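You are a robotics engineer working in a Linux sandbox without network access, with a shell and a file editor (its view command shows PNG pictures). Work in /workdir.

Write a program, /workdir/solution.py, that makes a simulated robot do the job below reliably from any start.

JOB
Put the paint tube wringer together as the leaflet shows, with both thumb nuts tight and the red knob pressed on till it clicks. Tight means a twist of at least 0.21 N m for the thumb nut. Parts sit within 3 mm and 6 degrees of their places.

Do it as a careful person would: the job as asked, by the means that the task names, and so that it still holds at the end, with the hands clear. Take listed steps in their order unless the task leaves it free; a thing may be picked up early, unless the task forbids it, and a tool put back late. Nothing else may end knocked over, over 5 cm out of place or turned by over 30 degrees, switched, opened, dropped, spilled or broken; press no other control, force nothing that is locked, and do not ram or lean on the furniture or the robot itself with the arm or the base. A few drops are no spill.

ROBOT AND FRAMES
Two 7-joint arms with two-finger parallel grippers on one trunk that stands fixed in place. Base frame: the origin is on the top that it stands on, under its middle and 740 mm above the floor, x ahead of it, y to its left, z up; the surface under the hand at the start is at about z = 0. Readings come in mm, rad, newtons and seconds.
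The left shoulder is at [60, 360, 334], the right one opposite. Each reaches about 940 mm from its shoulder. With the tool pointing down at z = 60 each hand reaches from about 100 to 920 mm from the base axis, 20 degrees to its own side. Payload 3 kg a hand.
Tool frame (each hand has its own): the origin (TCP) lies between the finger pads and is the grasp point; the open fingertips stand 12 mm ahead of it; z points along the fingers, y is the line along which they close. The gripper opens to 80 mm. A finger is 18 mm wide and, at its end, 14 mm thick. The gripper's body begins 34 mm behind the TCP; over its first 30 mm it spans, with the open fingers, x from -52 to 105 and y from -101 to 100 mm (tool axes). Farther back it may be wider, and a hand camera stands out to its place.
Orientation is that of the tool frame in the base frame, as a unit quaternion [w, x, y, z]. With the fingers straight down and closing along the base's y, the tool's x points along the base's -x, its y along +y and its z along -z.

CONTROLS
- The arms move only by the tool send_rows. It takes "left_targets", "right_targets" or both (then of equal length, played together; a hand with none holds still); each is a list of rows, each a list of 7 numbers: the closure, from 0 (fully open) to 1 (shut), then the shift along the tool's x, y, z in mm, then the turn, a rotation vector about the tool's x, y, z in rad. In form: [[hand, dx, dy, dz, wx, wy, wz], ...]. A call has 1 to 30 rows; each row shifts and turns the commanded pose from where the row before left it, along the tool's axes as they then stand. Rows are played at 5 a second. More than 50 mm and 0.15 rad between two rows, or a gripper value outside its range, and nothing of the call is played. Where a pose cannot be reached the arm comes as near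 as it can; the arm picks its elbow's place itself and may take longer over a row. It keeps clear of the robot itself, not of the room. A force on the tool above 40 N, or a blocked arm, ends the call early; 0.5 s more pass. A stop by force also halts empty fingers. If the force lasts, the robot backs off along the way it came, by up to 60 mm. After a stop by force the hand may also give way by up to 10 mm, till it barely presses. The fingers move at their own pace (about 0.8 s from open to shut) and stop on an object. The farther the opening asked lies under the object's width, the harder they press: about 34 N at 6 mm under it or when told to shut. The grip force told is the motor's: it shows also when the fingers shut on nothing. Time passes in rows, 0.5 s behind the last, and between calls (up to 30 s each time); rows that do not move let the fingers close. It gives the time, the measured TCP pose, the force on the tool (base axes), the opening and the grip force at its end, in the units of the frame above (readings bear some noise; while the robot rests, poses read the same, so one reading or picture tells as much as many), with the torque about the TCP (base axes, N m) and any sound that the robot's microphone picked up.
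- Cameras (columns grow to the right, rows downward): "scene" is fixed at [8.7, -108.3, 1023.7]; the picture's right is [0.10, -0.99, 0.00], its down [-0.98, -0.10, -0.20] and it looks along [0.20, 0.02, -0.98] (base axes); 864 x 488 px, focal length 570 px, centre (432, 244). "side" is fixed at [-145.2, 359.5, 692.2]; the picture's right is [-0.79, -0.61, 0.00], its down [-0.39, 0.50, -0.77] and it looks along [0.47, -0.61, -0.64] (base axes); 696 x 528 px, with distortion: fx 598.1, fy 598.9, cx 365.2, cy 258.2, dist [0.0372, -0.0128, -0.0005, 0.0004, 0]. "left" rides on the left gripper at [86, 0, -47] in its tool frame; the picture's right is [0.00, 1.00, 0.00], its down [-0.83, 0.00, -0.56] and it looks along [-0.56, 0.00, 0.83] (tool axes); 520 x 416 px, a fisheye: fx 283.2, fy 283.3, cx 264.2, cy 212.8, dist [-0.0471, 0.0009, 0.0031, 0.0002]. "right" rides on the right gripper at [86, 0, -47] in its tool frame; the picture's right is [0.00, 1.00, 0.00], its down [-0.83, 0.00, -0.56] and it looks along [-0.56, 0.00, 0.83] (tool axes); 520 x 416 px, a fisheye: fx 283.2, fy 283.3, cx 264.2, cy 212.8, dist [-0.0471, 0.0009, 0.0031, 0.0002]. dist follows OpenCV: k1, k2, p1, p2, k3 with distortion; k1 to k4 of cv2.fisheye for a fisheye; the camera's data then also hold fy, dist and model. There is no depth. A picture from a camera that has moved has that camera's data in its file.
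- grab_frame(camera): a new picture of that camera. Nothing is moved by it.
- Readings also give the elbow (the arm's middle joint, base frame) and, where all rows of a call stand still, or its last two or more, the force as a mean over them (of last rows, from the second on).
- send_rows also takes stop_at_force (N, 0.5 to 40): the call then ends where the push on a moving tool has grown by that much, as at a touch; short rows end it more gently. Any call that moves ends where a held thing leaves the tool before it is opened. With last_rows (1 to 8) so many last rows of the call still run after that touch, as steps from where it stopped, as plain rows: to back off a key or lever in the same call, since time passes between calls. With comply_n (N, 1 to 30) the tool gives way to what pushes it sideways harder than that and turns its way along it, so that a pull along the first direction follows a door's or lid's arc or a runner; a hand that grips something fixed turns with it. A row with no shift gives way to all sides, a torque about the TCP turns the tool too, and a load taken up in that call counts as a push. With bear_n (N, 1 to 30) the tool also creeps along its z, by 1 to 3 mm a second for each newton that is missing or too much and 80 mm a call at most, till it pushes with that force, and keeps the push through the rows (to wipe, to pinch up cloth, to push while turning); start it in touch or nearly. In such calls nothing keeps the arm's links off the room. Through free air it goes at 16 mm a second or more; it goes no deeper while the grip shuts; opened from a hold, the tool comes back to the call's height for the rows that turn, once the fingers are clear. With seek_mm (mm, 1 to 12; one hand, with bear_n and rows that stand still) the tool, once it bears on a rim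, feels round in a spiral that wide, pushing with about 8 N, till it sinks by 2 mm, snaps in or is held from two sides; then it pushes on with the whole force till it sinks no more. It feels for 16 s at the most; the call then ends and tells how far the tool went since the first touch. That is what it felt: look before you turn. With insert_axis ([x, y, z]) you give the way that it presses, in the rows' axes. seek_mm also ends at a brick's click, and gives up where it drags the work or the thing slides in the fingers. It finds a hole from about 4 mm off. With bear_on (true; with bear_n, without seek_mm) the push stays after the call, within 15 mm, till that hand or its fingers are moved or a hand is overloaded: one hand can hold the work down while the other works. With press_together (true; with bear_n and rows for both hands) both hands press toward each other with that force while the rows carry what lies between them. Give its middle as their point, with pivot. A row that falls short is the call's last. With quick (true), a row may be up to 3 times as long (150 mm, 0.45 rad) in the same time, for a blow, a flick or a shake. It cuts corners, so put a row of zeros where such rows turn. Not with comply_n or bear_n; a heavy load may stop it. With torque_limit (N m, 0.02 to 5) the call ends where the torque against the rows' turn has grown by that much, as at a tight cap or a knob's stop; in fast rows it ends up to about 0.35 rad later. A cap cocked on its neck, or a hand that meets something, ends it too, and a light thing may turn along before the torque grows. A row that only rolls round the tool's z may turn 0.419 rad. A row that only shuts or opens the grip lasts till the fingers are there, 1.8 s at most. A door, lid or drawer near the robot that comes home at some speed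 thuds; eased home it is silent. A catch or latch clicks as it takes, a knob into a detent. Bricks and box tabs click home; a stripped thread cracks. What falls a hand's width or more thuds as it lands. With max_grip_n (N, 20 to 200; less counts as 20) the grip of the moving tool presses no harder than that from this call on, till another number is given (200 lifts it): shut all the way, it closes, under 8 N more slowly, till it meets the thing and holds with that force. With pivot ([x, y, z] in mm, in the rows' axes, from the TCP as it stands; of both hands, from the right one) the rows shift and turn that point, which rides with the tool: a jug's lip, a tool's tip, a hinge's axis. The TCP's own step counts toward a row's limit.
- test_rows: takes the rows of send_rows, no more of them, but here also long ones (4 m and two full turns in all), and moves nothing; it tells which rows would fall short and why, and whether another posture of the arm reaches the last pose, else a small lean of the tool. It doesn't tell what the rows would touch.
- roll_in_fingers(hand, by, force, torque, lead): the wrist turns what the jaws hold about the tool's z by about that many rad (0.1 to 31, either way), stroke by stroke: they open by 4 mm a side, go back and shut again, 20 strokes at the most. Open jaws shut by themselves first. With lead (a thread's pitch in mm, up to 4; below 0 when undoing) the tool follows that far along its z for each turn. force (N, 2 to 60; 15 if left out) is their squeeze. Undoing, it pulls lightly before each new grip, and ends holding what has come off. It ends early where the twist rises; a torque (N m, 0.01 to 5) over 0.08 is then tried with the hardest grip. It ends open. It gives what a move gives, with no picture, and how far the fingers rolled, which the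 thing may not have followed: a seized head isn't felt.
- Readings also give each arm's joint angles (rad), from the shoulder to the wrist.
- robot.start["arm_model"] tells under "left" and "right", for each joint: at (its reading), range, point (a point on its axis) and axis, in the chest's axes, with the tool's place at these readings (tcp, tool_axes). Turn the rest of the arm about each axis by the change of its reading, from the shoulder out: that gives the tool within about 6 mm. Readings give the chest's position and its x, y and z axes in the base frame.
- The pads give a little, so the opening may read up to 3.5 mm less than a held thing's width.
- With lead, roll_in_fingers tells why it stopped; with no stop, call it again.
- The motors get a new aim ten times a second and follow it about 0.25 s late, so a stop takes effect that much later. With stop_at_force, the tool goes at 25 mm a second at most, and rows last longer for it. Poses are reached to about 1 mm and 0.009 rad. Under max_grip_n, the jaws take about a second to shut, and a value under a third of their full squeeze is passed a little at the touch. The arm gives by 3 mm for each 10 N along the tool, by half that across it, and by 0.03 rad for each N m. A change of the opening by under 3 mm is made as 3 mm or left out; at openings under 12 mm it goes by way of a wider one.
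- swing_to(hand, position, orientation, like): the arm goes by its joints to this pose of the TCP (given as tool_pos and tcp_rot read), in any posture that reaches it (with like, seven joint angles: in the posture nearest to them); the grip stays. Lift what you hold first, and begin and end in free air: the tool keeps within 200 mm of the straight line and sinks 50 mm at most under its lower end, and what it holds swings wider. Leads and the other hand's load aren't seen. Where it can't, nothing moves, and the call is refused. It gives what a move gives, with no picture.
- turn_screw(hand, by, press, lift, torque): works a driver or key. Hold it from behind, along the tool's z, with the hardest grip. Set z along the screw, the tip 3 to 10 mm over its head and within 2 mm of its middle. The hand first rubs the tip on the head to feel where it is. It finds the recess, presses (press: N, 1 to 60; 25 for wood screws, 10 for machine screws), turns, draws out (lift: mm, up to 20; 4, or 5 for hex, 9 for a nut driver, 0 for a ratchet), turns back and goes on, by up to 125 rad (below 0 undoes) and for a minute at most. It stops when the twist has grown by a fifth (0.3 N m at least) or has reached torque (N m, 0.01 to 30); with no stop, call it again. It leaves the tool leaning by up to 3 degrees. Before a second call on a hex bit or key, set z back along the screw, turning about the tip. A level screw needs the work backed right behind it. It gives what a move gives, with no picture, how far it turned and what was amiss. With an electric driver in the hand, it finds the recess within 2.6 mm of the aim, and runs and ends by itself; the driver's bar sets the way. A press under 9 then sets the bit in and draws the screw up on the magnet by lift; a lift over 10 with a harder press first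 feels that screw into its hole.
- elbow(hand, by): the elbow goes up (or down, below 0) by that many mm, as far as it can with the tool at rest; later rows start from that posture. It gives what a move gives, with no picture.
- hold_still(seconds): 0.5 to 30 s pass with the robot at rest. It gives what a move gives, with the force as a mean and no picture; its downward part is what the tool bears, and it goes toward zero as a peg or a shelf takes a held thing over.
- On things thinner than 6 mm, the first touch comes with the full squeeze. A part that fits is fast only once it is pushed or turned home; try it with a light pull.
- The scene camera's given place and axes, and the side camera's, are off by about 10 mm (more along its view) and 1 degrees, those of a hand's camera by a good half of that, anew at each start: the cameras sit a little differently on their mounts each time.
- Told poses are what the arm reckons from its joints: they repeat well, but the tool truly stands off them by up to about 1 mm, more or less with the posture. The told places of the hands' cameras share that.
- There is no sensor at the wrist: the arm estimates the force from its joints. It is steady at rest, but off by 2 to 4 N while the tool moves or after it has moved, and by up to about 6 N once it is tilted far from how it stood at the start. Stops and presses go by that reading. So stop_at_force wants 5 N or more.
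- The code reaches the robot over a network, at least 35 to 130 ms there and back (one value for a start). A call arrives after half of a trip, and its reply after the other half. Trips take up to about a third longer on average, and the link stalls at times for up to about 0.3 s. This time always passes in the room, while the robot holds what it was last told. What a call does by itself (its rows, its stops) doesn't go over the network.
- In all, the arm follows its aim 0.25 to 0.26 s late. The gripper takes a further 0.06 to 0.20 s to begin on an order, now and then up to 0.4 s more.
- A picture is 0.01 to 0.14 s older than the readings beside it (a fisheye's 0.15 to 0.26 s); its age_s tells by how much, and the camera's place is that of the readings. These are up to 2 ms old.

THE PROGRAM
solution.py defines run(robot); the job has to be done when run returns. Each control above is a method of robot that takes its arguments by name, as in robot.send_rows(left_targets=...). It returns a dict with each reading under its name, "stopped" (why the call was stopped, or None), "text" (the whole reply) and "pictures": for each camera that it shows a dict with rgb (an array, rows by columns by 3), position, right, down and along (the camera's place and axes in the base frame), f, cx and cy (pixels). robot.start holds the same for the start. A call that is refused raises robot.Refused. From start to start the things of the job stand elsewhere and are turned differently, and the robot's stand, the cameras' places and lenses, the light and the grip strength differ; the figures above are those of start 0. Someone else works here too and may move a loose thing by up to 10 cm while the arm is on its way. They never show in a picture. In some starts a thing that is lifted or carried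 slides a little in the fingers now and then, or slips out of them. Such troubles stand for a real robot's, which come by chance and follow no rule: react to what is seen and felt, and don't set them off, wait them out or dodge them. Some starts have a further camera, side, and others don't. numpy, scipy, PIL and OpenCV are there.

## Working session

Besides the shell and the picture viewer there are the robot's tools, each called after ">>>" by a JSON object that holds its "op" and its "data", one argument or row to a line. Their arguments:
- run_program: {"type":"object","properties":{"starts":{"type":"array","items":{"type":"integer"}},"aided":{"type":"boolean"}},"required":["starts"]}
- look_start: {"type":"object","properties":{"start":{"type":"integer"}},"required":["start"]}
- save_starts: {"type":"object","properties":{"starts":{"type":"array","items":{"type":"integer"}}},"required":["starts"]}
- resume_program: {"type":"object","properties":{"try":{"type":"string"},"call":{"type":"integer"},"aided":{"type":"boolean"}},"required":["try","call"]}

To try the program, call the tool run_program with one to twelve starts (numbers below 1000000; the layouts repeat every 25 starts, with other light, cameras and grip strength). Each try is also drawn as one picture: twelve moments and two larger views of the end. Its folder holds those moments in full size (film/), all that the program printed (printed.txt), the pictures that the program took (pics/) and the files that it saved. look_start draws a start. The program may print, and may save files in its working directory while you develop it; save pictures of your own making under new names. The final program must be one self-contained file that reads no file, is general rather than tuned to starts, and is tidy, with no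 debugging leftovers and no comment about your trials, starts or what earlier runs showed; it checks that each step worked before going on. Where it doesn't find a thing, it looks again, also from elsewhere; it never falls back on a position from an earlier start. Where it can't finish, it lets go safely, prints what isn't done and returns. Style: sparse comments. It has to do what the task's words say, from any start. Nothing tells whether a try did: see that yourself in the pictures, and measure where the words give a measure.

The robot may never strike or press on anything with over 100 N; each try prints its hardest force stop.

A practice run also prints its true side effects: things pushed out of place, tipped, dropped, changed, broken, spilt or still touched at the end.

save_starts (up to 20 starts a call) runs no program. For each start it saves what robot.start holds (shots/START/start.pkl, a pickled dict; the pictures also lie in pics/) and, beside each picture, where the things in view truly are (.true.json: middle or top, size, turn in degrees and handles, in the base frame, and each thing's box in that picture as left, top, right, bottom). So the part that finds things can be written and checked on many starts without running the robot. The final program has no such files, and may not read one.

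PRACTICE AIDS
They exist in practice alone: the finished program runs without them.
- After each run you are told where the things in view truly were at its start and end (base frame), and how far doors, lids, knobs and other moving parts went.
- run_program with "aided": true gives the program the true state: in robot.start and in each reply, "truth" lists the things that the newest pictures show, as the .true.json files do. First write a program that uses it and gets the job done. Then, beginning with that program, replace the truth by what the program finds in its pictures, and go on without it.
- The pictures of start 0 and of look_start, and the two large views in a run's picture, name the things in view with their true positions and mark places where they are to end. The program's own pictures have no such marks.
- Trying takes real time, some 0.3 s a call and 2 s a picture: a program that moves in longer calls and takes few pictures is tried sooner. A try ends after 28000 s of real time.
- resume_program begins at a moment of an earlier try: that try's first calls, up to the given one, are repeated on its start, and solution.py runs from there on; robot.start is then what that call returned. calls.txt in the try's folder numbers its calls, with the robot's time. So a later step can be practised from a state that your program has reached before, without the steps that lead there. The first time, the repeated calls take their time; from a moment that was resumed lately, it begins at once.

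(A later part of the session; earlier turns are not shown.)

```bash
cd /workdir; cat src/a_*.py src/b_*.py src/c_*.py src/d_*.py
```

```text
"""Puts the paint tube wringer together, guided by the hand cameras. Lengths are in mm."""
import contextlib
from itertools import product

import cv2
import numpy as np
from scipy.linalg import block_diag
from scipy.spatial.transform import Rotation

EX, EY, EZ = np.eye(3)
HAND_DOWN = np.diag([-1.0, 1.0, -1.0, 1.0])


class Failed(Exception):
    """Something did not work out, and may be tried again."""


class Stuck(Exception):
    """The job cannot be finished."""


# ---------------------------------------------------------------- poses

def turn(axis, angle):
    x, y, z = axis / np.linalg.norm(axis)
    k = np.array([[0, -z, y], [z, 0, -x], [-y, x, 0]])
    angle = np.asarray(angle, float)[..., None, None]
    return np.eye(3) + np.sin(angle) * k + (1 - np.cos(angle)) * (k @ k)


def pose(position=(0, 0, 0), rotation=np.eye(3)):
    position = np.asarray(position, float)
    out = np.zeros(np.broadcast_shapes(position.shape[:-1], rotation.shape[:-2]) + (4, 4))
    out[..., :3, :3], out[..., :3, 3], out[..., 3, 3] = rotation, position, 1
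    return out


def shift(x=0.0, y=0.0, z=0.0):
    return pose((x, y, z))


def spin(axis, degrees):
    return pose(rotation=turn(axis, np.radians(degrees)))


def inverse(t):
    return np.linalg.inv(t)


def rotate(rotation, vector):
    return np.einsum('...ij,...j->...i', rotation, vector)


def carry(t, points):
    return np.asarray(points, float) @ t[:3, :3].T + t[:3, 3]


def rotvec(rotation):
    return Rotation.from_matrix(rotation).as_rotvec()


def nudge(step):
    return pose(step[:3], Rotation.from_rotvec(step[3:]).as_matrix())


def between(a, b, fraction):
    w = rotvec(a[:3, :3].T @ b[:3, :3])
    return pose(a[:3, 3] + fraction * (b[:3, 3] - a[:3, 3]),
                a[:3, :3] @ Rotation.from_rotvec(fraction * w).as_matrix())


def apart(a, b):
    """Distance and angle in degrees between two poses."""
    return (np.linalg.norm(a[:3, 3] - b[:3, 3]),
            np.degrees(np.linalg.norm(rotvec(a[:3, :3].T @ b[:3, :3]))))


def sampled(waypoints, step):
    out = [waypoints[0]]
    for a, b in zip(waypoints, waypoints[1:]):
        distance, angle = apart(a, b)
        n = max(1, int(np.ceil(max(distance, 2 * angle) / step)))
        out += [between(a, b, (i + 1) / n) for i in range(n)]
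    return np.array(out)


def heading(t):
    return np.degrees(np.arctan2(-t[0, 1], t[1, 1]))


# ---------------------------------------------------------------- kinematics

def angle_about(axis, a, b):
    return np.arctan2(np.cross(a, b) @ axis, (a * b).sum(-1) - (a @ axis) * (b @ axis))


def two_turns(outer, inner, a, b, branch):
    """Angles about two crossing axes that together take vector a to vector b."""
    c, normal = outer @ inner, np.cross(outer, inner)
    u = (c * (a @ inner) - b @ outer) / (c * c - 1)
    v = (c * (b @ outer) - a @ inner) / (c * c - 1)
    w = branch * np.sqrt(((a * a).sum(-1) - u * u - v * v - 2 * u * v * c) / (normal @ normal))
    middle = u[:, None] * outer + v[:, None] * inner + w[:, None] * normal
    return angle_about(outer, middle, b), angle_about(inner, a, middle)


class Chain:
    """One arm's joints, and the balls that stand for its links."""

    def __init__(self, start, side):
        model = start['arm_model'][side]
        chest = pose(start['chest position'], np.array(start['chest axes']).T)
        self.rest = np.array(model['at'])
        self.low, self.high = np.array(model['range']).T
        self.points = carry(chest, model['point'])
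        self.axes = np.array(model['axis']) @ chest[:3, :3].T
        self.axes /= np.linalg.norm(self.axes, axis=1)[:, None]
        self.tool = chest @ pose(model['tcp'], Rotation.from_matrix(np.array(model['tool_axes']).T).as_matrix())
        self.shoulder = self.points[1]
        self.foot = self.shoulder * [1, 1, 0]

        hand = 1 if side == 'right' else -1
        shoulder, elbow, wrist = self.points[[1, 3, 5]]
        across, bend, tilt = hand * self.axes[[1, 3, 5]]
        upper = (self.points[2] - shoulder) / np.linalg.norm(self.points[2] - shoulder)
        fore = self.axes[4] * np.sign(self.axes[4] @ (wrist - elbow))
        balls = [(0, self.foot + (2.5, 6.5 * hand, z), 95) for z in (50, 72, 95, 118)]
        balls += [(1, shoulder - z * EZ - y * across, 58) for z, y in ((130, 0), (85, 30), (45, 55), (0, 72), (0, 25))]
        balls += [(2, shoulder + z * upper + y * across, 58)
                  for z, y in ((0, 72), (0, 25), (50, 55), (100, 25), (150, 0), (200, 0))]
        balls += [(3, shoulder + 255 * upper + 20 * bend, 66), (3, elbow + 55 * bend, 62), (4, elbow - 55 * bend, 62)]
        balls += [(5, wrist - z * fore + y * tilt, r) for z, y, r in (
            (330, -20, 66), (270, 0, 60), (215, 10, 58), (165, 50, 45), (115, 80, 38), (65, 85, 40), (0, 75, 54))]
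        balls += [(6, wrist, 56)] + [(6, carry(self.tool, (0, 0, -z)), 56) for z in (165, 205, 245)]
        self.ball_link, self.ball_at, self.ball_radius = (np.array(column) for column in zip(*balls))
        self.trunk = np.flatnonzero(self.ball_link <= 2)
        self.upper = self.trunk[self.ball_link[self.trunk] > 0]
        self.far = np.flatnonzero(self.ball_link >= 5)[-7:]

    def links(self, q):
        out = [np.broadcast_to(np.eye(4), q.shape[:-1] + (4, 4))]
        for i, (point, axis) in enumerate(zip(self.points, self.axes)):
            rotation = turn(axis, q[..., i] - self.rest[i])
            out.append(out[-1] @ pose(point - rotation @ point, rotation))
        return np.stack(out, -3)

    def forward(self, q):
        return self.links(q)[..., 7, :, :] @ self.tool

    def balls(self, links):
        links = links[..., self.ball_link, :, :]
        return rotate(links[..., :3, :3], self.ball_at) + links[..., :3, 3]

    def margin(self, q):
        return np.minimum(q - self.low, self.high - q).min(-1)

    def postures(self, target, spacing=0.06):
        """All joint sets that reach a tool pose, for a row of angles of the last joint."""
        last = np.arange(self.low[6], self.high[6], spacing)
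        wrist_branch, shoulder_branch = np.repeat([[1, 1, -1, -1], [1, -1, 1, -1]], len(last), axis=1)
        d7 = np.tile(last, 4) - self.rest[6]
        (shoulder, elbow, wrist), axes = self.points[[1, 3, 5]], self.axes
        motion, unroll = target @ inverse(self.tool), turn(axes[6], -d7)
        outer = motion[:3, :3] @ unroll
        reach = shoulder - carry(motion, unroll @ (wrist - self.points[6]) + self.points[6])
        fore, upper = wrist - elbow, shoulder - elbow
        bent = angle_about(axes[3], upper, fore)
        with np.errstate(invalid='ignore'):
            cosine = (fore @ fore + upper @ upper - (reach ** 2).sum(-1)) / (2 * np.sqrt((fore @ fore) * (upper @ upper)))
            d4 = np.sign(bent) * np.arccos(cosine) - bent
            unbend = turn(axes[3], -d4)
            d5, d6 = two_turns(axes[4], axes[5], rotate(outer.transpose(0, 2, 1), reach), unbend @ upper - fore, wrist_branch)
            inner = outer @ turn(axes[5], -d6) @ turn(axes[4], -d5) @ unbend
            d1, d2 = two_turns(axes[0], axes[1], np.tile(axes[2], (len(d7), 1)), inner @ axes[2], shoulder_branch)
            d3 = angle_about(axes[2], axes[3], turn(axes[1], -d2) @ turn(axes[0], -d1) @ inner @ axes[3])
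            middle = (self.low + self.high) / 2
            q = np.stack([d1, d2, d3, d4, d5, d6, d7], -1) + self.rest
            q = (q - middle + np.pi) % (2 * np.pi) - np.pi + middle
            return q[self.margin(q) > 0]

    def approach(self, q, positions, rotation=None):
        """One step of least joint motion toward tool positions, and toward a rotation if one is given."""
        links = self.links(q)
        tool = links[:, 7] @ self.tool
        axes = rotate(links[:, 1:, :3, :3], self.axes)
        points = rotate(links[:, 1:, :3, :3], self.points) + links[:, 1:, :3, 3]
        jacobian, error = np.cross(axes, tool[:, None, :3, 3] - points) / 300, (positions - tool[:, :3, 3]) / 300
        if rotation is not None:
            jacobian = np.concatenate([jacobian, axes], -1)
            error = np.c_[error, rotvec(rotation @ tool[:, :3, :3].transpose(0, 2, 1))]
        square = jacobian.transpose(0, 2, 1) @ jacobian + 1e-5 * np.eye(error.shape[1])
        return q + rotate(jacobian, np.linalg.solve(square, error[..., None])[..., 0])

    def follow(self, q, poses):
        """Joint sets along a row of tool poses, as the arm itself goes."""
        out = []
        for target in poses:
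            for _ in range(2):
                q = self.approach(q, target[:3, 3], target[:3, :3])
            out.append(q)
        return np.stack(out, 1)

    def arc(self, start, goal, height, bow):
        """Joint waypoints near the straight line in joint space that carry the tool along at about a height."""
        fractions = np.array([[0.15], [0.38], [0.62], [0.85]])
        q, ends = start + fractions * (goal - start), self.forward(np.array([start, goal]))[:, :3, 3]
        points = ends[0] + (1.2 * fractions - 0.1) * (ends[1] - ends[0])
        points[:, 2] = np.maximum(points[:, 2], height)
        outward = (points - self.foot) * [1, 1, 0]
        points += bow * np.sin(np.pi * fractions) * outward / np.linalg.norm(outward, axis=1)[:, None]
        for _ in range(8):
            q = np.clip(q + np.clip(self.approach(q, points) - q, -0.2, 0.2), self.low + 0.04, self.high - 0.04)
        return [*q, goal]


# ---------------------------------------------------------------- clearances

FAR = 60.0


class Boxes:
    """Oriented boxes, each given as (x0, x1, y0, y1, z0, z1)."""

    def __init__(self, *spans, poses=None, halves=None):
        if poses is None:
            spans = np.array(spans, float).reshape(-1, 3, 2)
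            poses, halves = pose(spans.mean(2)), np.ptp(spans, axis=2) / 2
        self.poses, self.halves = poses, halves

    def at(self, t, grow=0.0):
        return Boxes(poses=t @ self.poses, halves=self.halves + grow)

    def __add__(self, other):
        return Boxes(poses=np.concatenate([self.poses, other.poses]), halves=np.concatenate([self.halves, other.halves]))

    def distances(self, point):
        return ball_gaps(point[None, None], 0, self.poses, self.halves)[0, 0]

    def without_near(self, point, distance):
        keep = self.distances(point) > distance
        return Boxes(poses=self.poses[keep], halves=self.halves[keep])

    def lowest(self, tools):
        riding = tools[:, None] @ self.poses
        return (riding[..., 2, 3] - (np.abs(riding[..., 2, :3]) * self.halves).sum(-1)).min(1)

    def hide(self, points, eye):
        """Which points have a box between them and the eye."""
        rotations = self.poses[:, :3, :3]
        start = (eye - self.poses[:, None, :3, 3]) @ rotations
        with np.errstate(all='ignore'):
            a, b = ((side * self.halves[:, None] - start) / ((points - eye) @ rotations) for side in (1, -1))
        return (np.minimum(a, b).max(2, initial=0) < np.maximum(a, b).min(2, initial=0.995)).any(0)


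CAMERA_AT = (86, 0, -47)
HAND_BODY = (Boxes((-20, 20, -100, 100, -46, -34), (-24, 24, -102, 102, -70, -46), (-31, 31, -102, 102, -100, -70),
                   (-40, 40, -80, 80, -155, -100), (-52, -24, -19, 19, -79, -43))
             + Boxes((-13, 13, -22, 22, -15, 15)).at(shift(87, 0, -62) @ spin(EY, -34))
             + Boxes((-28, 28, -6, 6, -5, 5)).at(shift(52, 0, -79) @ spin(EY, -22)))


def finger_boxes(opening):
    return Boxes(*[(-x, x, s * (opening / 2 + y0), s * (opening / 2 + y1), z0, z1) for s in (1, -1)
                   for x, y0, y1, z0, z1 in ((9, 0, 14, -7, 12), (10, 6, 21, -18, -7), (11, 12, 28, -34, -18))])


def clears_table(tools, opening):
    return (HAND_BODY.lowest(tools) > 4) & (finger_boxes(opening).lowest(tools) > 1.2)


def ball_gaps(centres, radii, poses, halves):
    """Gaps from balls (n, b) to boxes (n, k) or (k), as an array (n, b, k)."""
    local = (centres[:, None] - poses[..., None, :3, 3]) @ poses[..., :3, :3]
    outside = np.maximum(np.abs(local) - halves[:, None], 0)
    return (np.sqrt((outside ** 2).sum(-1)) - radii).transpose(0, 2, 1)


def box_gaps(tools, moving, fixed):
    """Least gap, by separating axes, between boxes riding on each tool pose and fixed boxes."""
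    if len(tools) > 500:
        return np.r_[box_gaps(tools[:500], moving, fixed), box_gaps(tools[500:], moving, fixed)]
    riding = tools[:, None] @ moving.poses
    near = ball_gaps(riding[..., :3, 3], np.linalg.norm(moving.halves, axis=1), fixed.poses, fixed.halves)
    n, i, j = np.nonzero(near < FAR / 2)
    a, b, ha, hb = riding[n, i], fixed.poses[j], moving.halves[i], fixed.halves[j]
    back = a[:, :3, :3].transpose(0, 2, 1)
    r, t = back @ b[:, :3, :3], rotate(back, b[:, :3, 3] - a[:, :3, 3])
    size = np.abs(r)
    one, two = [1, 2, 0], [2, 0, 1]
    faces = np.maximum(np.abs(t) - ha - rotate(size, hb),
                       np.abs(rotate(r.transpose(0, 2, 1), t)) - hb - rotate(size.transpose(0, 2, 1), ha))
    edges = (np.abs(t[:, two, None] * r[:, one] - t[:, one, None] * r[:, two])
             - ha[:, one, None] * size[:, two] - ha[:, two, None] * size[:, one]
             - hb[:, None, one] * size[:, :, two] - hb[:, None, two] * size[:, :, one])
    edges = np.where(size < 0.999, edges / np.sqrt(np.maximum(1 - r * r, 1e-6)), -FAR)
    near[n, i, j] = np.maximum(faces.max(1), edges.max((1, 2)))
    return np.minimum(near.min((1, 2)), FAR)


class Space:
    """What one arm, with a given hand shape, has to keep clear of."""

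    def __init__(self, arm, other, obstacles, hand):
        self.chain, self.obstacles, self.hand = arm.chain, obstacles, hand
        self.other = (other.chain.balls(other.chain.links(other.q)),
                      other.chain.ball_radius + np.where(other.chain.ball_link > 0, 18, 0))
        self.obstacles += HAND_BODY.at(other.tool, 25)

    def hand_gap(self, tools):
        foot = self.chain.ball_link == 0
        centres = np.r_[self.other[0], self.chain.ball_at[foot]]
        radii = np.r_[self.other[1], self.chain.ball_radius[foot]]
        robot = ball_gaps(centres[None], radii, tools[:, None] @ self.hand.poses, self.hand.halves).min((1, 2))
        return np.minimum(box_gaps(tools, self.hand, self.obstacles), robot)

    def arm_gap(self, q):
        chain = self.chain
        links = chain.links(q)
        balls, radii = chain.balls(links), chain.ball_radius
        moving = chain.ball_link > 1
        room = ball_gaps(balls[:, moving], radii[moving], self.obstacles.poses, self.obstacles.halves)
        other = np.linalg.norm(balls[:, moving, None] - self.other[0], axis=-1) - radii[moving, None] - self.other[1]
        own = (np.linalg.norm(balls[:, chain.far, None] - balls[:, None, chain.trunk], axis=-1)
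               - radii[chain.far, None] - radii[chain.trunk])
        hand = ball_gaps(balls[:, chain.upper], radii[chain.upper],
                         (links[:, 7] @ chain.tool)[:, None] @ self.hand.poses, self.hand.halves)
        gaps = [room.min((1, 2)) - 10, other.min((1, 2)), own.min((1, 2)), hand.min((1, 2)) - 8]
        return np.minimum(np.min(gaps, 0), FAR)

    def gap(self, q):
        return np.minimum(self.arm_gap(q), self.hand_gap(self.chain.forward(q)))

    def ways(self, path):
        """Postures at the start of a straight-lined tool path that can follow it, and their costs."""
        chain = self.chain
        q = chain.postures(path[0])
        q = q[chain.margin(q) > 0.02]
        if len(q):
            q = q[self.arm_gap(q) > 0]
        if not len(q):
            return q, np.zeros(0)
        poses = sampled(path, 14)
        track = chain.follow(q, poses)
        margin = chain.margin(track).min(1)
        stride = np.abs(np.diff(track, axis=1)).max((1, 2), initial=0)
        good = (margin > 0.02) & (stride < 0.3)
        q, track, margin, stride = q[good], track[good], margin[good], stride[good]
        if not len(q):
            return q, np.zeros(0)
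        gap = np.min([self.arm_gap(track[:, i]) for i in {0, len(poses) // 2, len(poses) - 1}], 0)
        elbow = chain.balls(chain.links(q))[:, chain.ball_link == 3, 2].min(1)
        cost = (6 * (1 - np.minimum(margin / 0.2, 1)) ** 2 + 4 * (1 - np.minimum(gap / 30, 1)) ** 2
                + 15 * np.maximum(stride - 0.08, 0) + np.maximum(560 - elbow, 0) / 120)
        return q[gap > 0], cost[gap > 0]

    def route(self, start, goal, loaded, random):
        """Joint waypoints from one posture to another, with more room the farther from both ends."""
        chain = self.chain
        ends = np.array([start, goal])
        end_gaps, end_tools = self.gap(ends), chain.forward(ends)[:, :3, 3]
        low = np.minimum(end_tools.min(0) - 10, (-20, -np.inf, 120))
        high = np.maximum(end_tools.max(0) + 10, (np.inf, np.inf, 620))

        def free(a, b):
            n = int(np.abs(b - a).max() / 0.035) + 2
            line = a + np.linspace(0, 1, n)[:, None] * (b - a)
            for q in (line[::6], line):
                tools = chain.forward(q)
                away = np.linalg.norm(tools[:, None, :3, 3] - end_tools, axis=2)
                need = np.minimum((np.minimum(0.7 * end_gaps, end_gaps - 1) + 0.1 * away).min(1), 22)
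                if ((tools[:, 2, 2] > 0).any() or (tools[:, :3, 3] < low).any() or (tools[:, :3, 3] > high).any()
                        or (self.gap(q) < need).any()):
                    return False
            return True

        line = chain.forward(np.linspace(start, goal, 11))[:, :3, 3]
        tame = np.linalg.norm(line - np.linspace(*end_tools, 11), axis=1).max() < (45 if loaded else 150)
        if tame and free(start, goal):
            return [goal]
        for height, bow in sorted(product((100, 150, 200, 270), (0, 70, 140)), key=sum):
            path = chain.arc(start, goal, height, bow)
            if all(free(a, b) for a, b in zip([start] + path, path)):
                return path
        if free(start, goal):
            return [goal]
        trees = [[[start]], [[goal]]]
        for i in range(700):
            grown, other = trees[i % 2], trees[1 - i % 2]
            aim = start + random.random() * (goal - start) + random.normal(size=7) * random.uniform(0.1, 1.0)
            aim = np.clip(aim, chain.low + 0.03, chain.high - 0.03)
            near = min(grown, key=lambda branch: np.linalg.norm(branch[-1] - aim))
            aim = near[-1] + (aim - near[-1]) * min(1, random.uniform(0.15, 1.0) / np.linalg.norm(aim - near[-1]))
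            if not free(near[-1], aim):
                continue
            grown.append(near + [aim])
            meet = min(other, key=lambda branch: np.linalg.norm(branch[-1] - aim))
            if free(aim, meet[-1]):
                path = grown[-1] + meet[::-1]
                path = path[::-1] if i % 2 else path
                out, at = [], 0
                while at < len(path) - 1:
                    at = next(k for k in range(len(path) - 1, at, -1) if k == at + 1 or free(path[at], path[k]))
                    out.append(path[at])
                return out
        return None


# ---------------------------------------------------------------- arm control

class Arm:
    def __init__(self, robot, side):
        self.robot, self.side = robot, side
        self.chain = Chain(robot.start, side)
        self.lens = np.eye(4)
        self.calibrated = False
        self.parked = np.eye(4)
        self.closure = 0.0
        self.held = self.in_hand = self.as_taken = self.held_width = None
        self.way_out = []
        self.clicked = False
        self.read(robot.start)

    def read(self, reply):
        self.reply = reply
        w, x, y, z = reply[self.side + '_tcp_rot']
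        self.tool = pose(reply[self.side + '_tool_pos'], Rotation.from_quat([x, y, z, w]).as_matrix())
        self.q = np.array(reply[self.side + '_joint angles'])
        self.width = reply[self.side + '_gripper_width']
        self.force = np.array(reply[self.side + '_wrist_force'])
        heard = reply.get('text', '').partition('heard:')[2].partition('\n')[0]
        self.clicked |= 'click' in heard or 'snap' in heard
        return reply['stopped']

    def rows(self, waypoints, speed):
        rows, at = [], self.tool
        for target in waypoints:
            distance, angle = apart(at, target)
            n = max(1, int(np.ceil(max(distance / (speed / 5), angle / min(8, speed / 10)))))
            for i in range(n):
                step = inverse(between(at, target, i / n)) @ between(at, target, (i + 1) / n)
                rows.append([self.closure, *step[:3, 3].tolist(), *rotvec(step[:3, :3]).tolist()])
            at = target
        return rows

    def play(self, rows, **options):
        for i in range(0, len(rows), 30):
            if self.read(self.robot.send_rows(**{self.side + '_targets': rows[i:i + 30]}, **options)):
                break
        return self.reply['stopped']

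    def still(self, count=1):
        return [[self.closure] + [0.0] * 6] * count

    def move(self, *waypoints, speed=100, **options):
        return self.play(self.rows(waypoints, speed) + self.still(), **options)

    def feel_to(self, target, force=8.0):
        """Goes on gently, and fails at a touch well short of the target."""
        self.way_out.append(self.tool)
        if self.move(target, speed=50, stop_at_force=force) and apart(self.tool, target)[0] > 2.5:
            raise Failed(f'the {self.side} hand met something on its way')

    def back_out(self):
        while self.way_out:
            target = self.way_out.pop()
            if self.move(target, speed=50, stop_at_force=15):
                self.move(target, speed=25, stop_at_force=25)

    def settle_at(self, target, speed, tolerance):
        for attempt in range(5):
            if self.move(target, speed=speed):
                raise Failed(f'the {self.side} hand was stopped: {self.reply["stopped"]}')
            if max(apart(self.tool, target)) < tolerance + 0.1 * attempt:
                return
        if max(apart(self.tool, target)) > 2:
            raise Failed(f'the {self.side} hand cannot reach its pose')

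    def can_follow(self, waypoints):
        text = self.robot.test_rows(**{self.side + '_targets': self.rows(waypoints, 100)[:30]})['text']
        return 'would fall short' not in text

    def open_to(self, width, **options):
        self.closure = float(np.clip(1 - width / 80, 0, 1))
        self.play(self.still(), **options)

    def press(self, way, force, seek):
        self.play(self.still(10), bear_n=force, seek_mm=seek, insert_axis=(way @ self.tool[:3, :3]).tolist())

    def roll(self, **options):
        """Turns what is between the fingers clockwise, and tells whether the torque asked for was reached."""
        stopped = self.read(self.robot.roll_in_fingers(hand=self.side, **options))
        self.closure = 1 - self.width / 80
        print('  roll:', options, self.tool[2, 3], self.reply.get('fingers rolled'), stopped)  # dbg
        return 'torque asked for' in str(stopped)

    def swing(self, q, target=None):
        """Goes straight in joint space, in hops short enough for the arm to make no detour. Tells if it got there."""
        chain, line = self.chain, np.linspace(self.q, q, 11)
        track = chain.forward(line)[:, :3, 3]
        bulge = np.linalg.norm(track - np.linspace(track[0], track[-1], 11), axis=1).max()
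        if bulge < 100 and track[:, 2].min() > min(track[0, 2], track[-1, 2]) - 25:
            goal = chain.forward(q) if target is None else target
            x, y, z, w = Rotation.from_matrix(goal[:3, :3]).as_quat().tolist()
            try:
                if self.read(self.robot.swing_to(hand=self.side, position=goal[:3, 3].tolist(),
                                                 orientation=[w, x, y, z], like=q.tolist())):
                    raise Failed(f'the {self.side} arm was stopped: {self.reply["stopped"]}')
                reached, wanted = chain.balls(chain.links(np.array([self.q, q])))
                return np.linalg.norm(reached - wanted, axis=1).max() < 60
            except self.robot.Refused:
                if np.abs(q - self.q).max() < 0.3:
                    return False
        return self.swing(line[5]) and self.swing(q, target)

    def links(self):
        upper = self.chain.ball_link > 0
        return Boxes(poses=pose(self.chain.balls(self.chain.links(self.q))[upper]),
                     halves=np.outer(self.chain.ball_radius[upper], [0.85] * 3))
```

```bash
cd /workdir; cat src/e_*.py src/f_*.py src/g_view.py
```

```text
# ---------------------------------------------------------------- shapes

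class Piece:
    """A convex prism or cone over an outline; a rim is only an edge, such as the mouth of a hole."""

    def __init__(self, outline, start, end, along_y=False, smooth=False, rim=False, taper=1.0):
        outline = np.asarray(outline, float)
        n, middle = len(outline), outline.mean(0)
        a, b = np.c_[outline, np.full(n, start)], np.c_[middle + taper * (outline - middle), np.full(n, end)]
        out, up = np.cross(np.roll(a, -1, 0) - a, b - a), np.tile(EZ * np.sign(end - start), (n, 1))
        out *= np.sign(((a - a.mean(0)) * out).sum()) / np.linalg.norm(out, axis=1)[:, None]
        order = [0, 2, 1] if along_y else [0, 1, 2]
        self.rim, self.round = rim, smooth
        self.corners = np.r_[a, b][:, order]
        self.normals = np.r_[out, up[:1], -up[:1]][:, order]
        self.levels = np.r_[(out * a).sum(1), up[0] @ b[0], -up[0] @ a[0]]
        edges = [np.stack([b, np.roll(b, -1, 0), up if rim else out, up], 1)]
        if not rim:
            edges += [np.stack([a, np.roll(a, -1, 0), out, -up], 1), np.stack([a, b, out, np.roll(out, 1, 0)], 1)]
        self.edges = np.concatenate(edges)[..., order]
        self.smooth = (np.arange(len(self.edges)) >= 2 * n) & smooth


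def ring(x, y, radius, n=24):
    angles = np.arange(n) * 2 * np.pi / n
    return np.c_[x + radius * np.cos(angles), y + radius * np.sin(angles)]


def cuboid(x0, x1, y0, y1, z0, z1):
    return Piece([(x0, y0), (x1, y0), (x1, y1), (x0, y1)], z0, z1)


def rod(x, y, radius, start, end, along_y=False, end_radius=None):
    return Piece(ring(x, y, radius), start, end, along_y, smooth=True, taper=(end_radius or radius) / radius)


def hole(x, y, radius, inside, mouth, along_y=False):
    return Piece(ring(x, y, radius, 16), inside, mouth, along_y, rim=True)


class Shape:
    """A union of pieces, with points spread along its outer edges. A turn about its axis does not show."""

    def __init__(self, pieces, step, axis=None):
        self.axis = axis
        self.solids = [piece for piece in pieces if not piece.rim]
        columns = []
        for piece in pieces:
            start, end = piece.edges[:, 0], piece.edges[:, 1]
            length = np.linalg.norm(end - start, axis=1)
            counts = np.maximum(1, np.round(length / step)).astype(int)
            edge = np.repeat(np.arange(len(counts)), counts)
            points = start[edge] + (end - start)[edge] * np.concatenate([(np.arange(n) + 0.5) / n for n in counts])[:, None]
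            keep = np.ones(len(points), bool)
            for solid in self.solids:
                if solid is not piece and not piece.rim:
                    keep &= (points @ solid.normals.T - solid.levels).max(1) > (-0.05 if piece.round else 0.05)
            edge = edge[keep]
            columns.append((points[keep], ((end - start) / length[:, None])[edge], piece.edges[edge, 2:], piece.smooth[edge]))
        self.points, self.tangents, self.faces, self.smooth = (np.concatenate(c) for c in zip(*columns))
        self.corners = np.concatenate([solid.corners for solid in self.solids])
        self.cores = np.concatenate([0.4 * solid.corners.mean(0) + 0.6 * solid.corners[::len(solid.corners) // 8][:8]
                                     for solid in self.solids])
        self.middle = (self.corners.min(0) + self.corners.max(0)) / 2
        self.radius = np.linalg.norm(self.corners - self.middle, axis=1).max()

    def hides(self, points, eye):
        hidden = np.zeros(len(points), bool)
        rays = eye - points
        for solid in self.solids:
            slope = rays @ solid.normals.T
            with np.errstate(all='ignore'):
                t = (solid.levels - 0.08 - points @ solid.normals.T) / slope
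            hidden |= np.where(slope < 0, t, 0).max(1) < np.where(slope > 0, t, 1).min(1)
        return hidden

    def facing(self, eye):
        front = np.einsum('nfi,ni->nf', self.faces, eye - self.points) > 0
        index = np.flatnonzero(np.where(self.smooth, front[:, 0] != front[:, 1], front.any(1)))
        return index[~self.hides(self.points[index], eye)]


# The frame's origin lies on the table under the middle of the rollers; y runs along them.
SIDES = (1, -1)
TOP, STUD_X, STUD_Y, STUD_TOP, PEG_X, PEG_Y, PEG_TOP = 91.0, 17.0, 45.0, 110.0, -43.0, 17.0, 57.3
FRAME_SHAPE = Shape(
    [cuboid(-71.7, 44.7, -74.9, 74.9, 0, 8.4), cuboid(-10.3, 10.3, 49.7, 53.6, 32, 56)]
    + [Piece([(t * 4.6, 8.4), (t * 4.6, TOP - 3), (t * 6.3, TOP), (t * 25.8, TOP), (t * 25.8, 8.4)], s * 40.4, s * 49.7, True)
       for s in SIDES for t in SIDES]
    + [piece for s in SIDES for piece in (
        cuboid(-4.6, 4.6, s * 40.4, s * 49.7, 8.4, 39.7), rod(s * STUD_X, s * STUD_Y, 3.1, TOP, STUD_TOP - 0.4),
        rod(PEG_X, s * PEG_Y, 7.9, 8.4, 50), rod(PEG_X, s * PEG_Y, 2.2, 50, PEG_TOP))], 2.5)
FRAME_BOXES = Boxes((-72, 45, -75, 75, 0, 8.5), *[(x - 4, x + 4, s * 60, s * 68, 8, 10.5) for x in (-62.4, 33.8) for s in SIDES],
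                    (-11, 11, 50, 54, 30, 57), *[span for s in SIDES for span in (
    (-26, -4.5, s * 40, s * 50, 0, TOP), (4.5, 26, s * 40, s * 50, 0, TOP), (-5, 5, s * 40, s * 50, 0, 40),
    (s * STUD_X - 3, s * STUD_X + 3, s * 42, s * 48, TOP, STUD_TOP + 1),
    (PEG_X - 8, PEG_X + 8, s * 9, s * 25, 0, 50), (PEG_X - 3, PEG_X + 3, s * 14, s * 20, 50, PEG_TOP))])
CRADLE_BOXES = Boxes((-50, 50, -49, 49, -24, -18), (-50, 50, 40, 49, -24, 3), (-50, 50, -49, -40, -24, 3))
CHOCK_BOXES = Boxes((-30, 30, -16, 44, -29, -24), (-30, 30, -16, -12.5, -29, -13), (-30, 30, 0.5, 13, -29, -5))
LEAFLET_SHAPE = Shape([Piece([(0, 0), (2, 0), (162, 265), (160, 265)], -210, 210, True)], 8)
LEAFLET_BOXES = (Boxes((0, 8, -212, 212, 0, 312)).at(spin(EY, 31)) + Boxes((20, 200, -212, 212, 0, 30), (90, 200, -212, 212, 0, 150)))
FOOT_BOXES = Boxes((-156, 8, -96, 96, 0, 16), (-135, 0, -68, 68, 0, 100), (0, 66, -45, 45, 0, 140), (-55, 45, -62, 62, 0, 140))
MAST_BOXES = Boxes((-48, 48, -48, 48, 0, 40), (-110, 66, -32, 32, 40, 85), (-30, 30, -25, 25, 0, 1200))


# ---------------------------------------------------------------- the parts

def grip(point, yaw, lean, depth):
    """Tool pose with the given point that far ahead of the TCP; at yaw 0 the fingers close along y."""
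    return shift(*point) @ spin(EZ, yaw) @ spin(EY, -lean) @ HAND_DOWN @ shift(z=-depth)


def low_grip(x, y, yaw, lean, tip):
    """A grip whose fingertips end at the given height."""
    angle = np.radians(lean)
    return grip((x, y, tip + 6 * np.cos(angle) + 9 * abs(np.sin(angle))), yaw, lean, 6)


def patch(x=(0, 0), y=(0, 0), z=(0, 0)):
    return np.array(list(product(*(np.linspace(low, high, int((high - low) / 1.5) + 1) for low, high in (x, y, z)))))


class Pinch:
    """A pair of faces that the fingers can close on, given as points midway between them."""

    def __init__(self, points, yaw, width, cost=0.0):
        self.points, self.yaw, self.width, self.cost = points, yaw, width, cost

    def holds(self, kind, random, count=6000):
        """Random tool poses on these faces, and what each costs for a small or lopsided contact."""
        rotations = (turn(EZ, np.radians(self.yaw + 180 * random.integers(2, size=count)))
                     @ turn(EY, np.radians(3 * random.integers(120, size=count))))
        holds = pose(random.choice(self.points, count), rotations) @ pose(random.uniform((-8, 0, -11), (8, 0, 0), (count, 3)))
        local = (self.points - holds[:, None, :3, 3]) @ rotations
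        touched = (np.abs(local[..., 0]) < 8) & (np.abs(local[..., 2] - 2.5) < 8.5)
        contact = touched.sum(1) / touched.sum(1).max()
        lever = np.linalg.norm(touched @ self.points / np.maximum(touched.sum(1), 1)[:, None] - kind.shape.middle, axis=1)
        good = (contact > 0.25) & (box_gaps(holds, HAND_BODY + finger_boxes(self.width + 5), kind.boxes) > 1)
        return holds[good], (self.cost + 4 * (1 - contact) + lever / 10)[good]


class Kind:
    """grips: (cost, tool pose, width) fit for mounting; pinches: only fit for shifting or turning the part.
    pick_turns, seat_turns: (cost, turn) that leave the part as good as unchanged.
    entries: (cost, shifts off the seat from free air to where the part is let go).
    rests: (how often it has to be turned before it can be mounted, pose on the table)."""

    def __init__(self, name, colour, shape, boxes, grips, pinches, pick_turns, seat_turns, entries, tilts, holder=None):
        self.name, self.colour, self.shape, self.boxes, self.grips, self.pinches = name, colour, shape, boxes, grips, pinches
        self.pick_turns, self.seat_turns, self.entries = pick_turns, seat_turns, entries
        self.rests = [(stage, shift(z=-carry(tilt, shape.corners)[:, 2].min()) @ tilt) for stage, tilt in tilts]
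        self.stocked = self.rests[0][1] if holder is None else shift(z=holder)

    def stage(self, place):
        return max(self.rests, key=lambda rest: max(rest[1][2, :3] @ (place @ twist)[2, :3] for _, twist in self.pick_turns))[0]


def leans(limit):
    return [(0.4 * (lean / 15) ** 2, lean) for lean in range(-limit, limit + 1, 15)]


UPRIGHT = (0, np.eye(4))
HALF_TURNS = [(0, spin(EZ, 0)), (0, spin(EZ, 180))]
YAWS = [(0, spin(EZ, angle)) for angle in range(0, 360, 15)]
ROLLS = [((angle / 20) ** 2, spin(EY, angle)) for angle in (0, 10, -10, 20, -20, 32, -32, 45, -45)]


def roller(name, end, height, drops):
    shape = Shape([rod(0, 0, 11.9, -35, 35, True)] + [piece for s, tip in ((1, 49.5), (-1, end)) for piece in (
        rod(0, 0, 7.5, s * 35, s * 39.2, True, 3.9), rod(0, 0, 3.9, s * 39.2, s * (tip - 1), True),
        rod(0, 0, 3.9, s * (tip - 1), s * tip, True, 2.9))], 2, EY)
    return Kind(
        name, 'grey', shape, Boxes((-12, 12, -35, 35, -12, 12), (-4, 4, -end, 49.5, -4, 4)),
        [(abs(y) / 15 + abs(lean) / 15, grip((0, y, 0), yaw, lean, 3), 24)
         for yaw in (90, -90) for y in (0, 7, -7, 12, -12) for lean in (0, 8, -8, 20, -20)],
        [Pinch(patch(y=(-30, 30)), 90, 24)], ROLLS, ROLLS,
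        [(drop / 4, [shift(0, -0.4, z) for z in (116 - height, 100 - height, drop)]) for drop in drops], [UPRIGHT], 24)


LONG_ROLLER = roller('long roller', 68.2, 44, (0, 6, 11, 16))
SHORT_ROLLER = roller('short roller', 49.5, 68, (0,))
LONG_AXLE = Shape([rod(0, 0, 3.9, -65, -55, True)], 0.2, EY)
BLOCK = Kind(
    'brass block', 'brass',
    Shape([cuboid(-9, 9, s * 5.35, s * 8.7, 0, 18) for s in SIDES] + [cuboid(-4.15, 4.15, -5.35, 5.35, 0, 18)], 1),
    Boxes((-9, 9, -8.6, 8.6, 0, 18)),
    [(cost + tip / 2.5 - 1, low_grip(0, 0, 0, lean, tip), 17) for cost, lean in leans(30) for tip in (2.5, 7)],
    [Pinch(patch(x=(-9, 9), z=(0, 18)), 0, 17), Pinch(patch(y=(-8.5, 8.5), z=(0, 18)), 90, 18, 1)],
    HALF_TURNS, HALF_TURNS, [(drop / 6, [shift(z=40), shift(z=23), shift(z=drop)]) for drop in (4, 8.5)],
    [UPRIGHT, (1, spin(EY, 90)), (1, spin(EX, 90))])
BRIDGE = Kind(
    'bridge plate', 'blue',
    Shape([Piece([(s * 19.5 + 6.6 * np.cos(a), t * 49.6 + 6.6 * np.sin(a))
                  for k, (s, t) in enumerate(((1, 1), (-1, 1), (-1, -1), (1, -1)))
                  for a in np.pi / 2 * (k + np.arange(4) / 3)], 0, 7.8, smooth=True)]
          + [hole(s * STUD_X, s * STUD_Y, 3.2, *levels) for s in SIDES for levels in ((6.8, 7.8), (1, 0))], 2),
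    Boxes((-26, 26, -56, 56, 0, 8)),
    [(2 * cost + abs(y) / 10, low_grip(0, y, 90, lean, 1.3), 52) for y in (0, 15, -15) for cost, lean in leans(30)],
    [Pinch(patch(y=(-45, 45), z=(0, 8)), 90, 52)],
    HALF_TURNS, HALF_TURNS, [(0, [shift(z=36), shift(z=23), shift()])],
    [UPRIGHT, (1, spin(EX, 90)), (2, spin(EX, 180))])
NUT = Kind(
    'thumb nut', 'black',
    Shape([rod(0, 0, 13.8, 4.5, 15), rod(0, 0, 7, 0, 4.5), hole(0, 0, 3.6, 14, 15), hole(0, 0, 3.6, 1, 0)], 1.2, EZ),
    Boxes((-14, 14, -14, 14, 0, 15)),
    [(0, low_grip(0, 0, 0, 0, 2.5), 28)], [Pinch(patch(x=(-3, 3), z=(5, 14.5)), 0, 28)],
    YAWS, YAWS, [(0, [shift(z=30), shift(z=15), shift()])], [UPRIGHT, (1, spin(EY, 90)), (2, spin(EY, 180))])
GUIDE = Kind(
    'tube guide', 'grey',
    Shape([cuboid(-26, 26, s * 24.9, s * 28, 0, 16) for s in SIDES] + [cuboid(-26, 26, -24.9, 24.9, 0, 6.2)]
          + [hole(0, s * PEG_Y, 3.1, *levels) for s in SIDES for levels in ((5.2, 6.2), (1, 0))], 1.6),
    Boxes((-26, 26, -28, 28, 0, 6), (-26, 26, 25, 28, 0, 16), (-26, 26, -28, -25, 0, 16)),
    [(abs(lean) / 20 - x / 12 + tip / 5, low_grip(x, 0, yaw, lean * s, tip), 56)
     for yaw, s in ((0, 1), (180, -1)) for x in (-5, -10, -15, -19) for lean in (0, 10, 20, 30) for tip in (2, 6)],
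    [Pinch(patch(x=(-24, 24), z=(0, 16)), 0, 56), Pinch(patch(y=(-26, 26), z=(0, 6)), 90, 52, 1),
     Pinch(patch((-24, 24), (26.5, 26.5), (6, 16)), 0, 3, 2)],
    HALF_TURNS, HALF_TURNS[:1], [(0, [shift(-17, 0, 24), shift(-15, 0, 11), shift(z=11), shift()])],
    [UPRIGHT, (1, spin(EY, 90)), (1, spin(EX, 90)), (2, spin(EY, 180))])
KNOB = Kind(
    'red knob', 'red',
    Shape([rod(0, 0, 22.6, -11.8, 0, True), rod(0, 0, 8.9, 0, 14, True), hole(0, 0, 5, 13, 14, True)], 1.6, EY),
    Boxes((-24, 24, -12, 0, -24, 24), (-9, 9, 0, 14, -9, 9)),
    [(abs(lean - 25) / 20, grip((0, -8, 0), yaw, s * lean, 6), 47) for yaw, s in ((90, 1), (-90, -1))
     for lean in (10, 17, 25, 35, 45)],
    [Pinch(patch(y=(-11, -1), z=(-4, 4)), 90, 47), Pinch(patch((-8, 8), (-6, -6), (12, 22)), 0, 12, 1)],
    ROLLS + [(4, spin(EY, angle)) for angle in range(60, 301, 30)], ROLLS, [(0, [shift(y=-36), shift(y=-22), shift()])],
    [UPRIGHT, (0, spin(EX, -45)), (0, spin(EX, -90)), (1, spin(EX, 90))], 29)

STEPS = [(LONG_ROLLER, shift(z=44)), (SHORT_ROLLER, shift(z=68)),
         (BLOCK, shift(0, STUD_Y, 72)), (BLOCK, shift(0, -STUD_Y, 72)), (BRIDGE, shift(z=TOP)),
         (NUT, shift(STUD_X, STUD_Y, TOP + 8)), (NUT, shift(-STUD_X, -STUD_Y, TOP + 8)),
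         (GUIDE, shift(PEG_X, 0, 50)), (KNOB, shift(0, -67, 44))]


class Part:
    def __init__(self, kind, place):
        self.kind, self.place, self.mounted, self.shifts = kind, place, False, 0

    @property
    def middle(self):
        return carry(self.place, self.kind.shape.middle)


# ---------------------------------------------------------------- pictures

# Limits of greenness and of warmth.
COLOURS = {'table': (0.125, 9, -0.36, 0.12), 'blue': (-0.12, 9, -9, -0.42), 'red': (-9, -0.2, 0.5, 9),
           'brass': (0.12, 9, 0.25, 9), 'grey': (-0.15, 0.11, -0.32, 0.36), 'black': (-0.18, 0.11, -0.32, 0.7)}


def chroma(rgb):
    """Greenness and warmth of each pixel, with the light's cast taken out by way of the green table."""
    red, green, blue = cv2.split(np.log(cv2.GaussianBlur(rgb.astype(np.float32), (0, 0), 0.8) + 20))
    greenness, warmth = green - (red + blue) / 2, red - blue + 0.13
    table = (greenness > 0.15) & (np.abs(warmth) < 0.35)
    return cv2.merge([greenness, warmth - np.float32(np.median(warmth[table]) if table.mean() > 0.02 else 0)])


class View:
    """A picture from a hand camera, with the pose that the arm had."""

    def __init__(self, picture, arm, other):
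        self.arm, self.tool, self.opening = arm, arm.tool, arm.width
        axes = np.array([picture[key] for key in ('right', 'down', 'along')]).T
        self.told = pose(carry(arm.tool, CAMERA_AT), Rotation.from_matrix(axes).as_matrix())
        self.focal = np.array([picture['f'], picture['fy']])
        self.centre = np.array([picture['cx'], picture['cy']])
        self.distortion = np.r_[picture['dist'][::-1], 1]
        self.rgb = picture['rgb']
        self.tones = cv2.GaussianBlur(16 * np.sqrt(self.rgb.astype(np.float32) + 6), (0, 0), 0.6)
        self.chroma = chroma(self.rgb)
        dx, dy = (cv2.Sobel(self.tones, -1, *order) / 8 for order in ((1, 0), (0, 1)))
        tensor = np.stack([(dx * dx).sum(-1), 2 * (dx * dy).sum(-1), (dy * dy).sum(-1)], -1)
        self.lines = cv2.GaussianBlur(tensor / (tensor[..., :1] + tensor[..., 2:] + 36), (0, 0), 0.8)
        self.robot = ((HAND_BODY + finger_boxes(arm.width)).at(arm.tool) + HAND_BODY.at(other.tool)
                     + arm.links() + other.links()).without_near(self.told[:3, 3], 20)

    @property
    def camera(self):
        return self.told @ self.arm.lens

    def pixels(self, local):
        radius = np.maximum(np.hypot(local[..., 0], local[..., 1]), 1e-9)
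        angle = np.arctan2(radius, local[..., 2])
        scale = np.minimum(angle, 1.5) * np.polyval(self.distortion, np.minimum(angle, 1.5) ** 2) / radius
        return local[..., :2] * scale[..., None] * self.focal + self.centre

    def project(self, points):
        return self.pixels(carry(inverse(self.camera), points))

    def inside(self, pixels, border=4):
        size = np.array(self.rgb.shape[1::-1]) - 1
        return (((pixels > border) & (pixels < size - border)).all(-1)
                & (np.linalg.norm(pixels - size / 2, axis=-1) < 0.53 * size[0]))

    def sees(self, points, blockers):
        seen = self.inside(self.project(points))
        seen[seen] = ~(self.robot + blockers).hide(points[seen], self.camera[:3, 3])
        return seen

    def shows(self, shape, place, blockers):
        return self.sees(carry(place, shape.points[::5]), blockers).mean() > 0.4

    def colour(self, name, pixels):
        """How surely each pixel has the named colour."""
        values, limits = self.sample(self.chroma, pixels), np.reshape(COLOURS[name], (2, 2))
        return np.clip(0.5 + np.minimum(values - limits[:, 0], limits[:, 1] - values).min(-1) / 0.07, 0, 1)

    def sample(self, image, pixels):
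        pixels = pixels.astype(np.float32)
        return cv2.remap(image, pixels[..., 0], pixels[..., 1], cv2.INTER_LINEAR, borderMode=cv2.BORDER_REPLICATE)

    def find_edges(self, pixels, normals, reach):
        """Offset along each normal to the most likely edge, and that edge's strength."""
        steps = np.arange(-reach - 1, reach + 1.01, 0.5)
        lines = pixels[:, None] + normals[:, None] * steps[:, None]
        sideways = (normals[:, ::-1] * [1, -1])[:, None]
        profile = sum(self.sample(self.tones, lines + k * sideways) for k in (-1.3, 0, 1.3)) / 3
        slope = np.linalg.norm(profile[:, 2:] - profile[:, :-2], axis=2)
        before, here, after, steps = slope[:, :-2], slope[:, 1:-1], slope[:, 2:], steps[2:-2]
        peak = (here >= after) & (here > before)
        k = np.argmax(peak * np.minimum(here, 20) * np.exp(-0.5 * (steps / (0.6 * reach)) ** 2), 1)
        a, b, c, found = (array[np.arange(len(k)), k] for array in (before, here, after, peak))
        return steps[k] + 0.5 * np.clip(0.5 * (a - c) / np.minimum(a - 2 * b + c, -1e-6), -1, 1), b * found

    def outline(self, shape, place, blockers):
        """The shape's visible edge points: index, place and slopes of the projection, normals in the picture."""
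        local = inverse(self.camera) @ place
        index = shape.facing(inverse(local)[:3, 3])
        index = index[self.sees(carry(place, shape.points[index]), blockers)]
        points = carry(local, shape.points[index])
        slopes = np.stack([self.pixels(points + 0.05 * axis) - self.pixels(points) for axis in np.eye(3)], -1) / 0.05
        along = rotate(slopes, shape.tangents[index] @ local[:3, :3].T)
        return index, points, slopes, along[:, ::-1] * [1, -1] / np.maximum(np.linalg.norm(along, axis=1), 1e-9)[:, None]

    def match(self, shape, place, pivot, blockers, reach):
        """For the shape's visible edge points: how they move with the pivot and the lens, offsets, weights."""
        index, points, slopes, normals = self.outline(shape, place, blockers)
        if not len(index):
            return np.zeros((0, 12)), np.zeros(0), np.zeros(0)
        # From close by, a pixel is finer than the shape is known.
        grain = max(1, 150 / np.linalg.norm(points.mean(0)))
        offsets, strength = self.find_edges(self.pixels(points), normals, round(2 * grain * reach) / 2)
        push = np.einsum('ni,nij->nj', normals, slopes) / grain
        own = push @ (inverse(self.camera) @ pivot)[:3, :3]
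        levers = carry(inverse(pivot) @ self.camera, points)
        jacobian = np.c_[own, np.cross(levers, own), -push, -np.cross(points, push)]
        return jacobian, offsets / grain, np.clip((strength - 2) / 6, 0, 1)

    def evidence(self, shape, colour, place, shifts, blockers):
        """For the shape moved by each shift: sums and counts of edges along it, its colour in it and round it."""
        index, points, slopes, normals = (column[::1 + len(column) // 150] for column in self.outline(shape, place, blockers))
        cores = carry(place, shape.cores)
        cores = cores[self.sees(cores, blockers)]
        if len(index) < 6 or len(cores) < 3:
            return np.zeros((2, 3, len(shifts)))
        pixels = self.project(carry(self.camera, points) + shifts[:, None])
        edges = (self.sample(self.lines, pixels) * np.c_[normals[:, 0] ** 2, normals.prod(1), normals[:, 1] ** 2]).sum(-1)
        back, aside = inverse(place) @ self.camera, rotate(np.linalg.pinv(slopes), 3 * normals)
        rim = [(pixels + 3 * side * normals)[:, ~shape.hides(carry(back, 3 * (points + side * aside)), back[:3, 3])]
               for side in SIDES]
        layers = (edges, self.colour(colour, self.project(cores + shifts[:, None])),
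                  self.colour(colour, np.concatenate(rim + [pixels[:, :1]], 1)))
        return np.array([[layer.sum(1) for layer in layers], [np.full(len(shifts), layer.shape[1]) for layer in layers]])


def twist(t):
    return np.r_[t[:3, 3], rotvec(t[:3, :3])]


def fit(shape, place, views, blockers, spread, reach, pivot=None, expected=None, lens_spread=()):
    """Fits a shape's edges to the pictures. The spread, in mm and degrees along the pivot's axes, tells how far
    it may lie from where it is expected. With lens_spread the camera's mount is fitted too. Each view gets slack
    for the arm's own error, and along its line of sight for the error in the shape's size.
    Returns the place and the share of its edge points that lie on an edge."""
    arm, expected = views[0].arm, place if expected is None else expected
    pivot = shift(*carry(place, shape.middle)) if pivot is None else pivot
    free, slack = 6 + len(lens_spread), np.zeros((len(views), 3))
    sights = [(carry(place, shape.middle) - view.camera[:3, 3]) @ pivot[:3, :3] * 0.25 / shape.radius for view in views]
    stiffness = inverse(block_diag(
        np.diag(np.r_[spread, lens_spread] * np.tile([1, 1, 1] + [np.pi / 180] * 3, 2)[:free]) ** 2,
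        *(np.outer(sight, sight) + np.eye(3) * (0.4 if len(views) > 1 else 0.01) ** 2 for sight in sights)))
    for reach in [r for r in (20, 14, 10, 8, 6, 4, 4, 3, 3) if r <= reach] + [2, 2, 1.5]:
        matches = [view.match(shape, shift(*pivot[:3, :3] @ own) @ place, pivot, blockers, reach) for view, own in zip(views, slack)]
        jacobian, offsets, strength = (np.concatenate(column) for column in zip(*matches))
        if len(offsets) < 8:
            return expected, 0.0
        trust = np.concatenate([np.full(len(m[1]), min(1, 60 / max(len(m[1]), 1))) for m in matches]) / 0.4 ** 2
        drift = np.r_[np.r_[twist(inverse(pivot) @ place @ inverse(expected) @ pivot), twist(arm.lens)][:free], slack.ravel()]
        jacobian, step = np.c_[jacobian[:, :free], block_diag(*(m[0][:, :3] for m in matches))], np.zeros(len(drift))
        for _ in range(6):
            misfit = offsets - jacobian @ step
            weight = trust * strength / (1 + (misfit / max(0.4, reach / 5)) ** 2)
            step = np.linalg.solve((jacobian.T * weight) @ jacobian + stiffness, jacobian.T @ (weight * offsets) - stiffness @ drift)
        place = pivot @ nudge(step[:6]) @ inverse(pivot) @ place
        slack += step[free:].reshape(-1, 3)
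        if shape.axis is not None:
            place = place @ nudge(np.r_[0, 0, 0, shape.axis * (twist(inverse(place) @ expected)[3:] @ shape.axis)])
        if lens_spread:
            arm.lens = arm.lens @ nudge(step[6:12])
    return place, float(np.mean(strength * (np.abs(misfit) < 0.8)))
```

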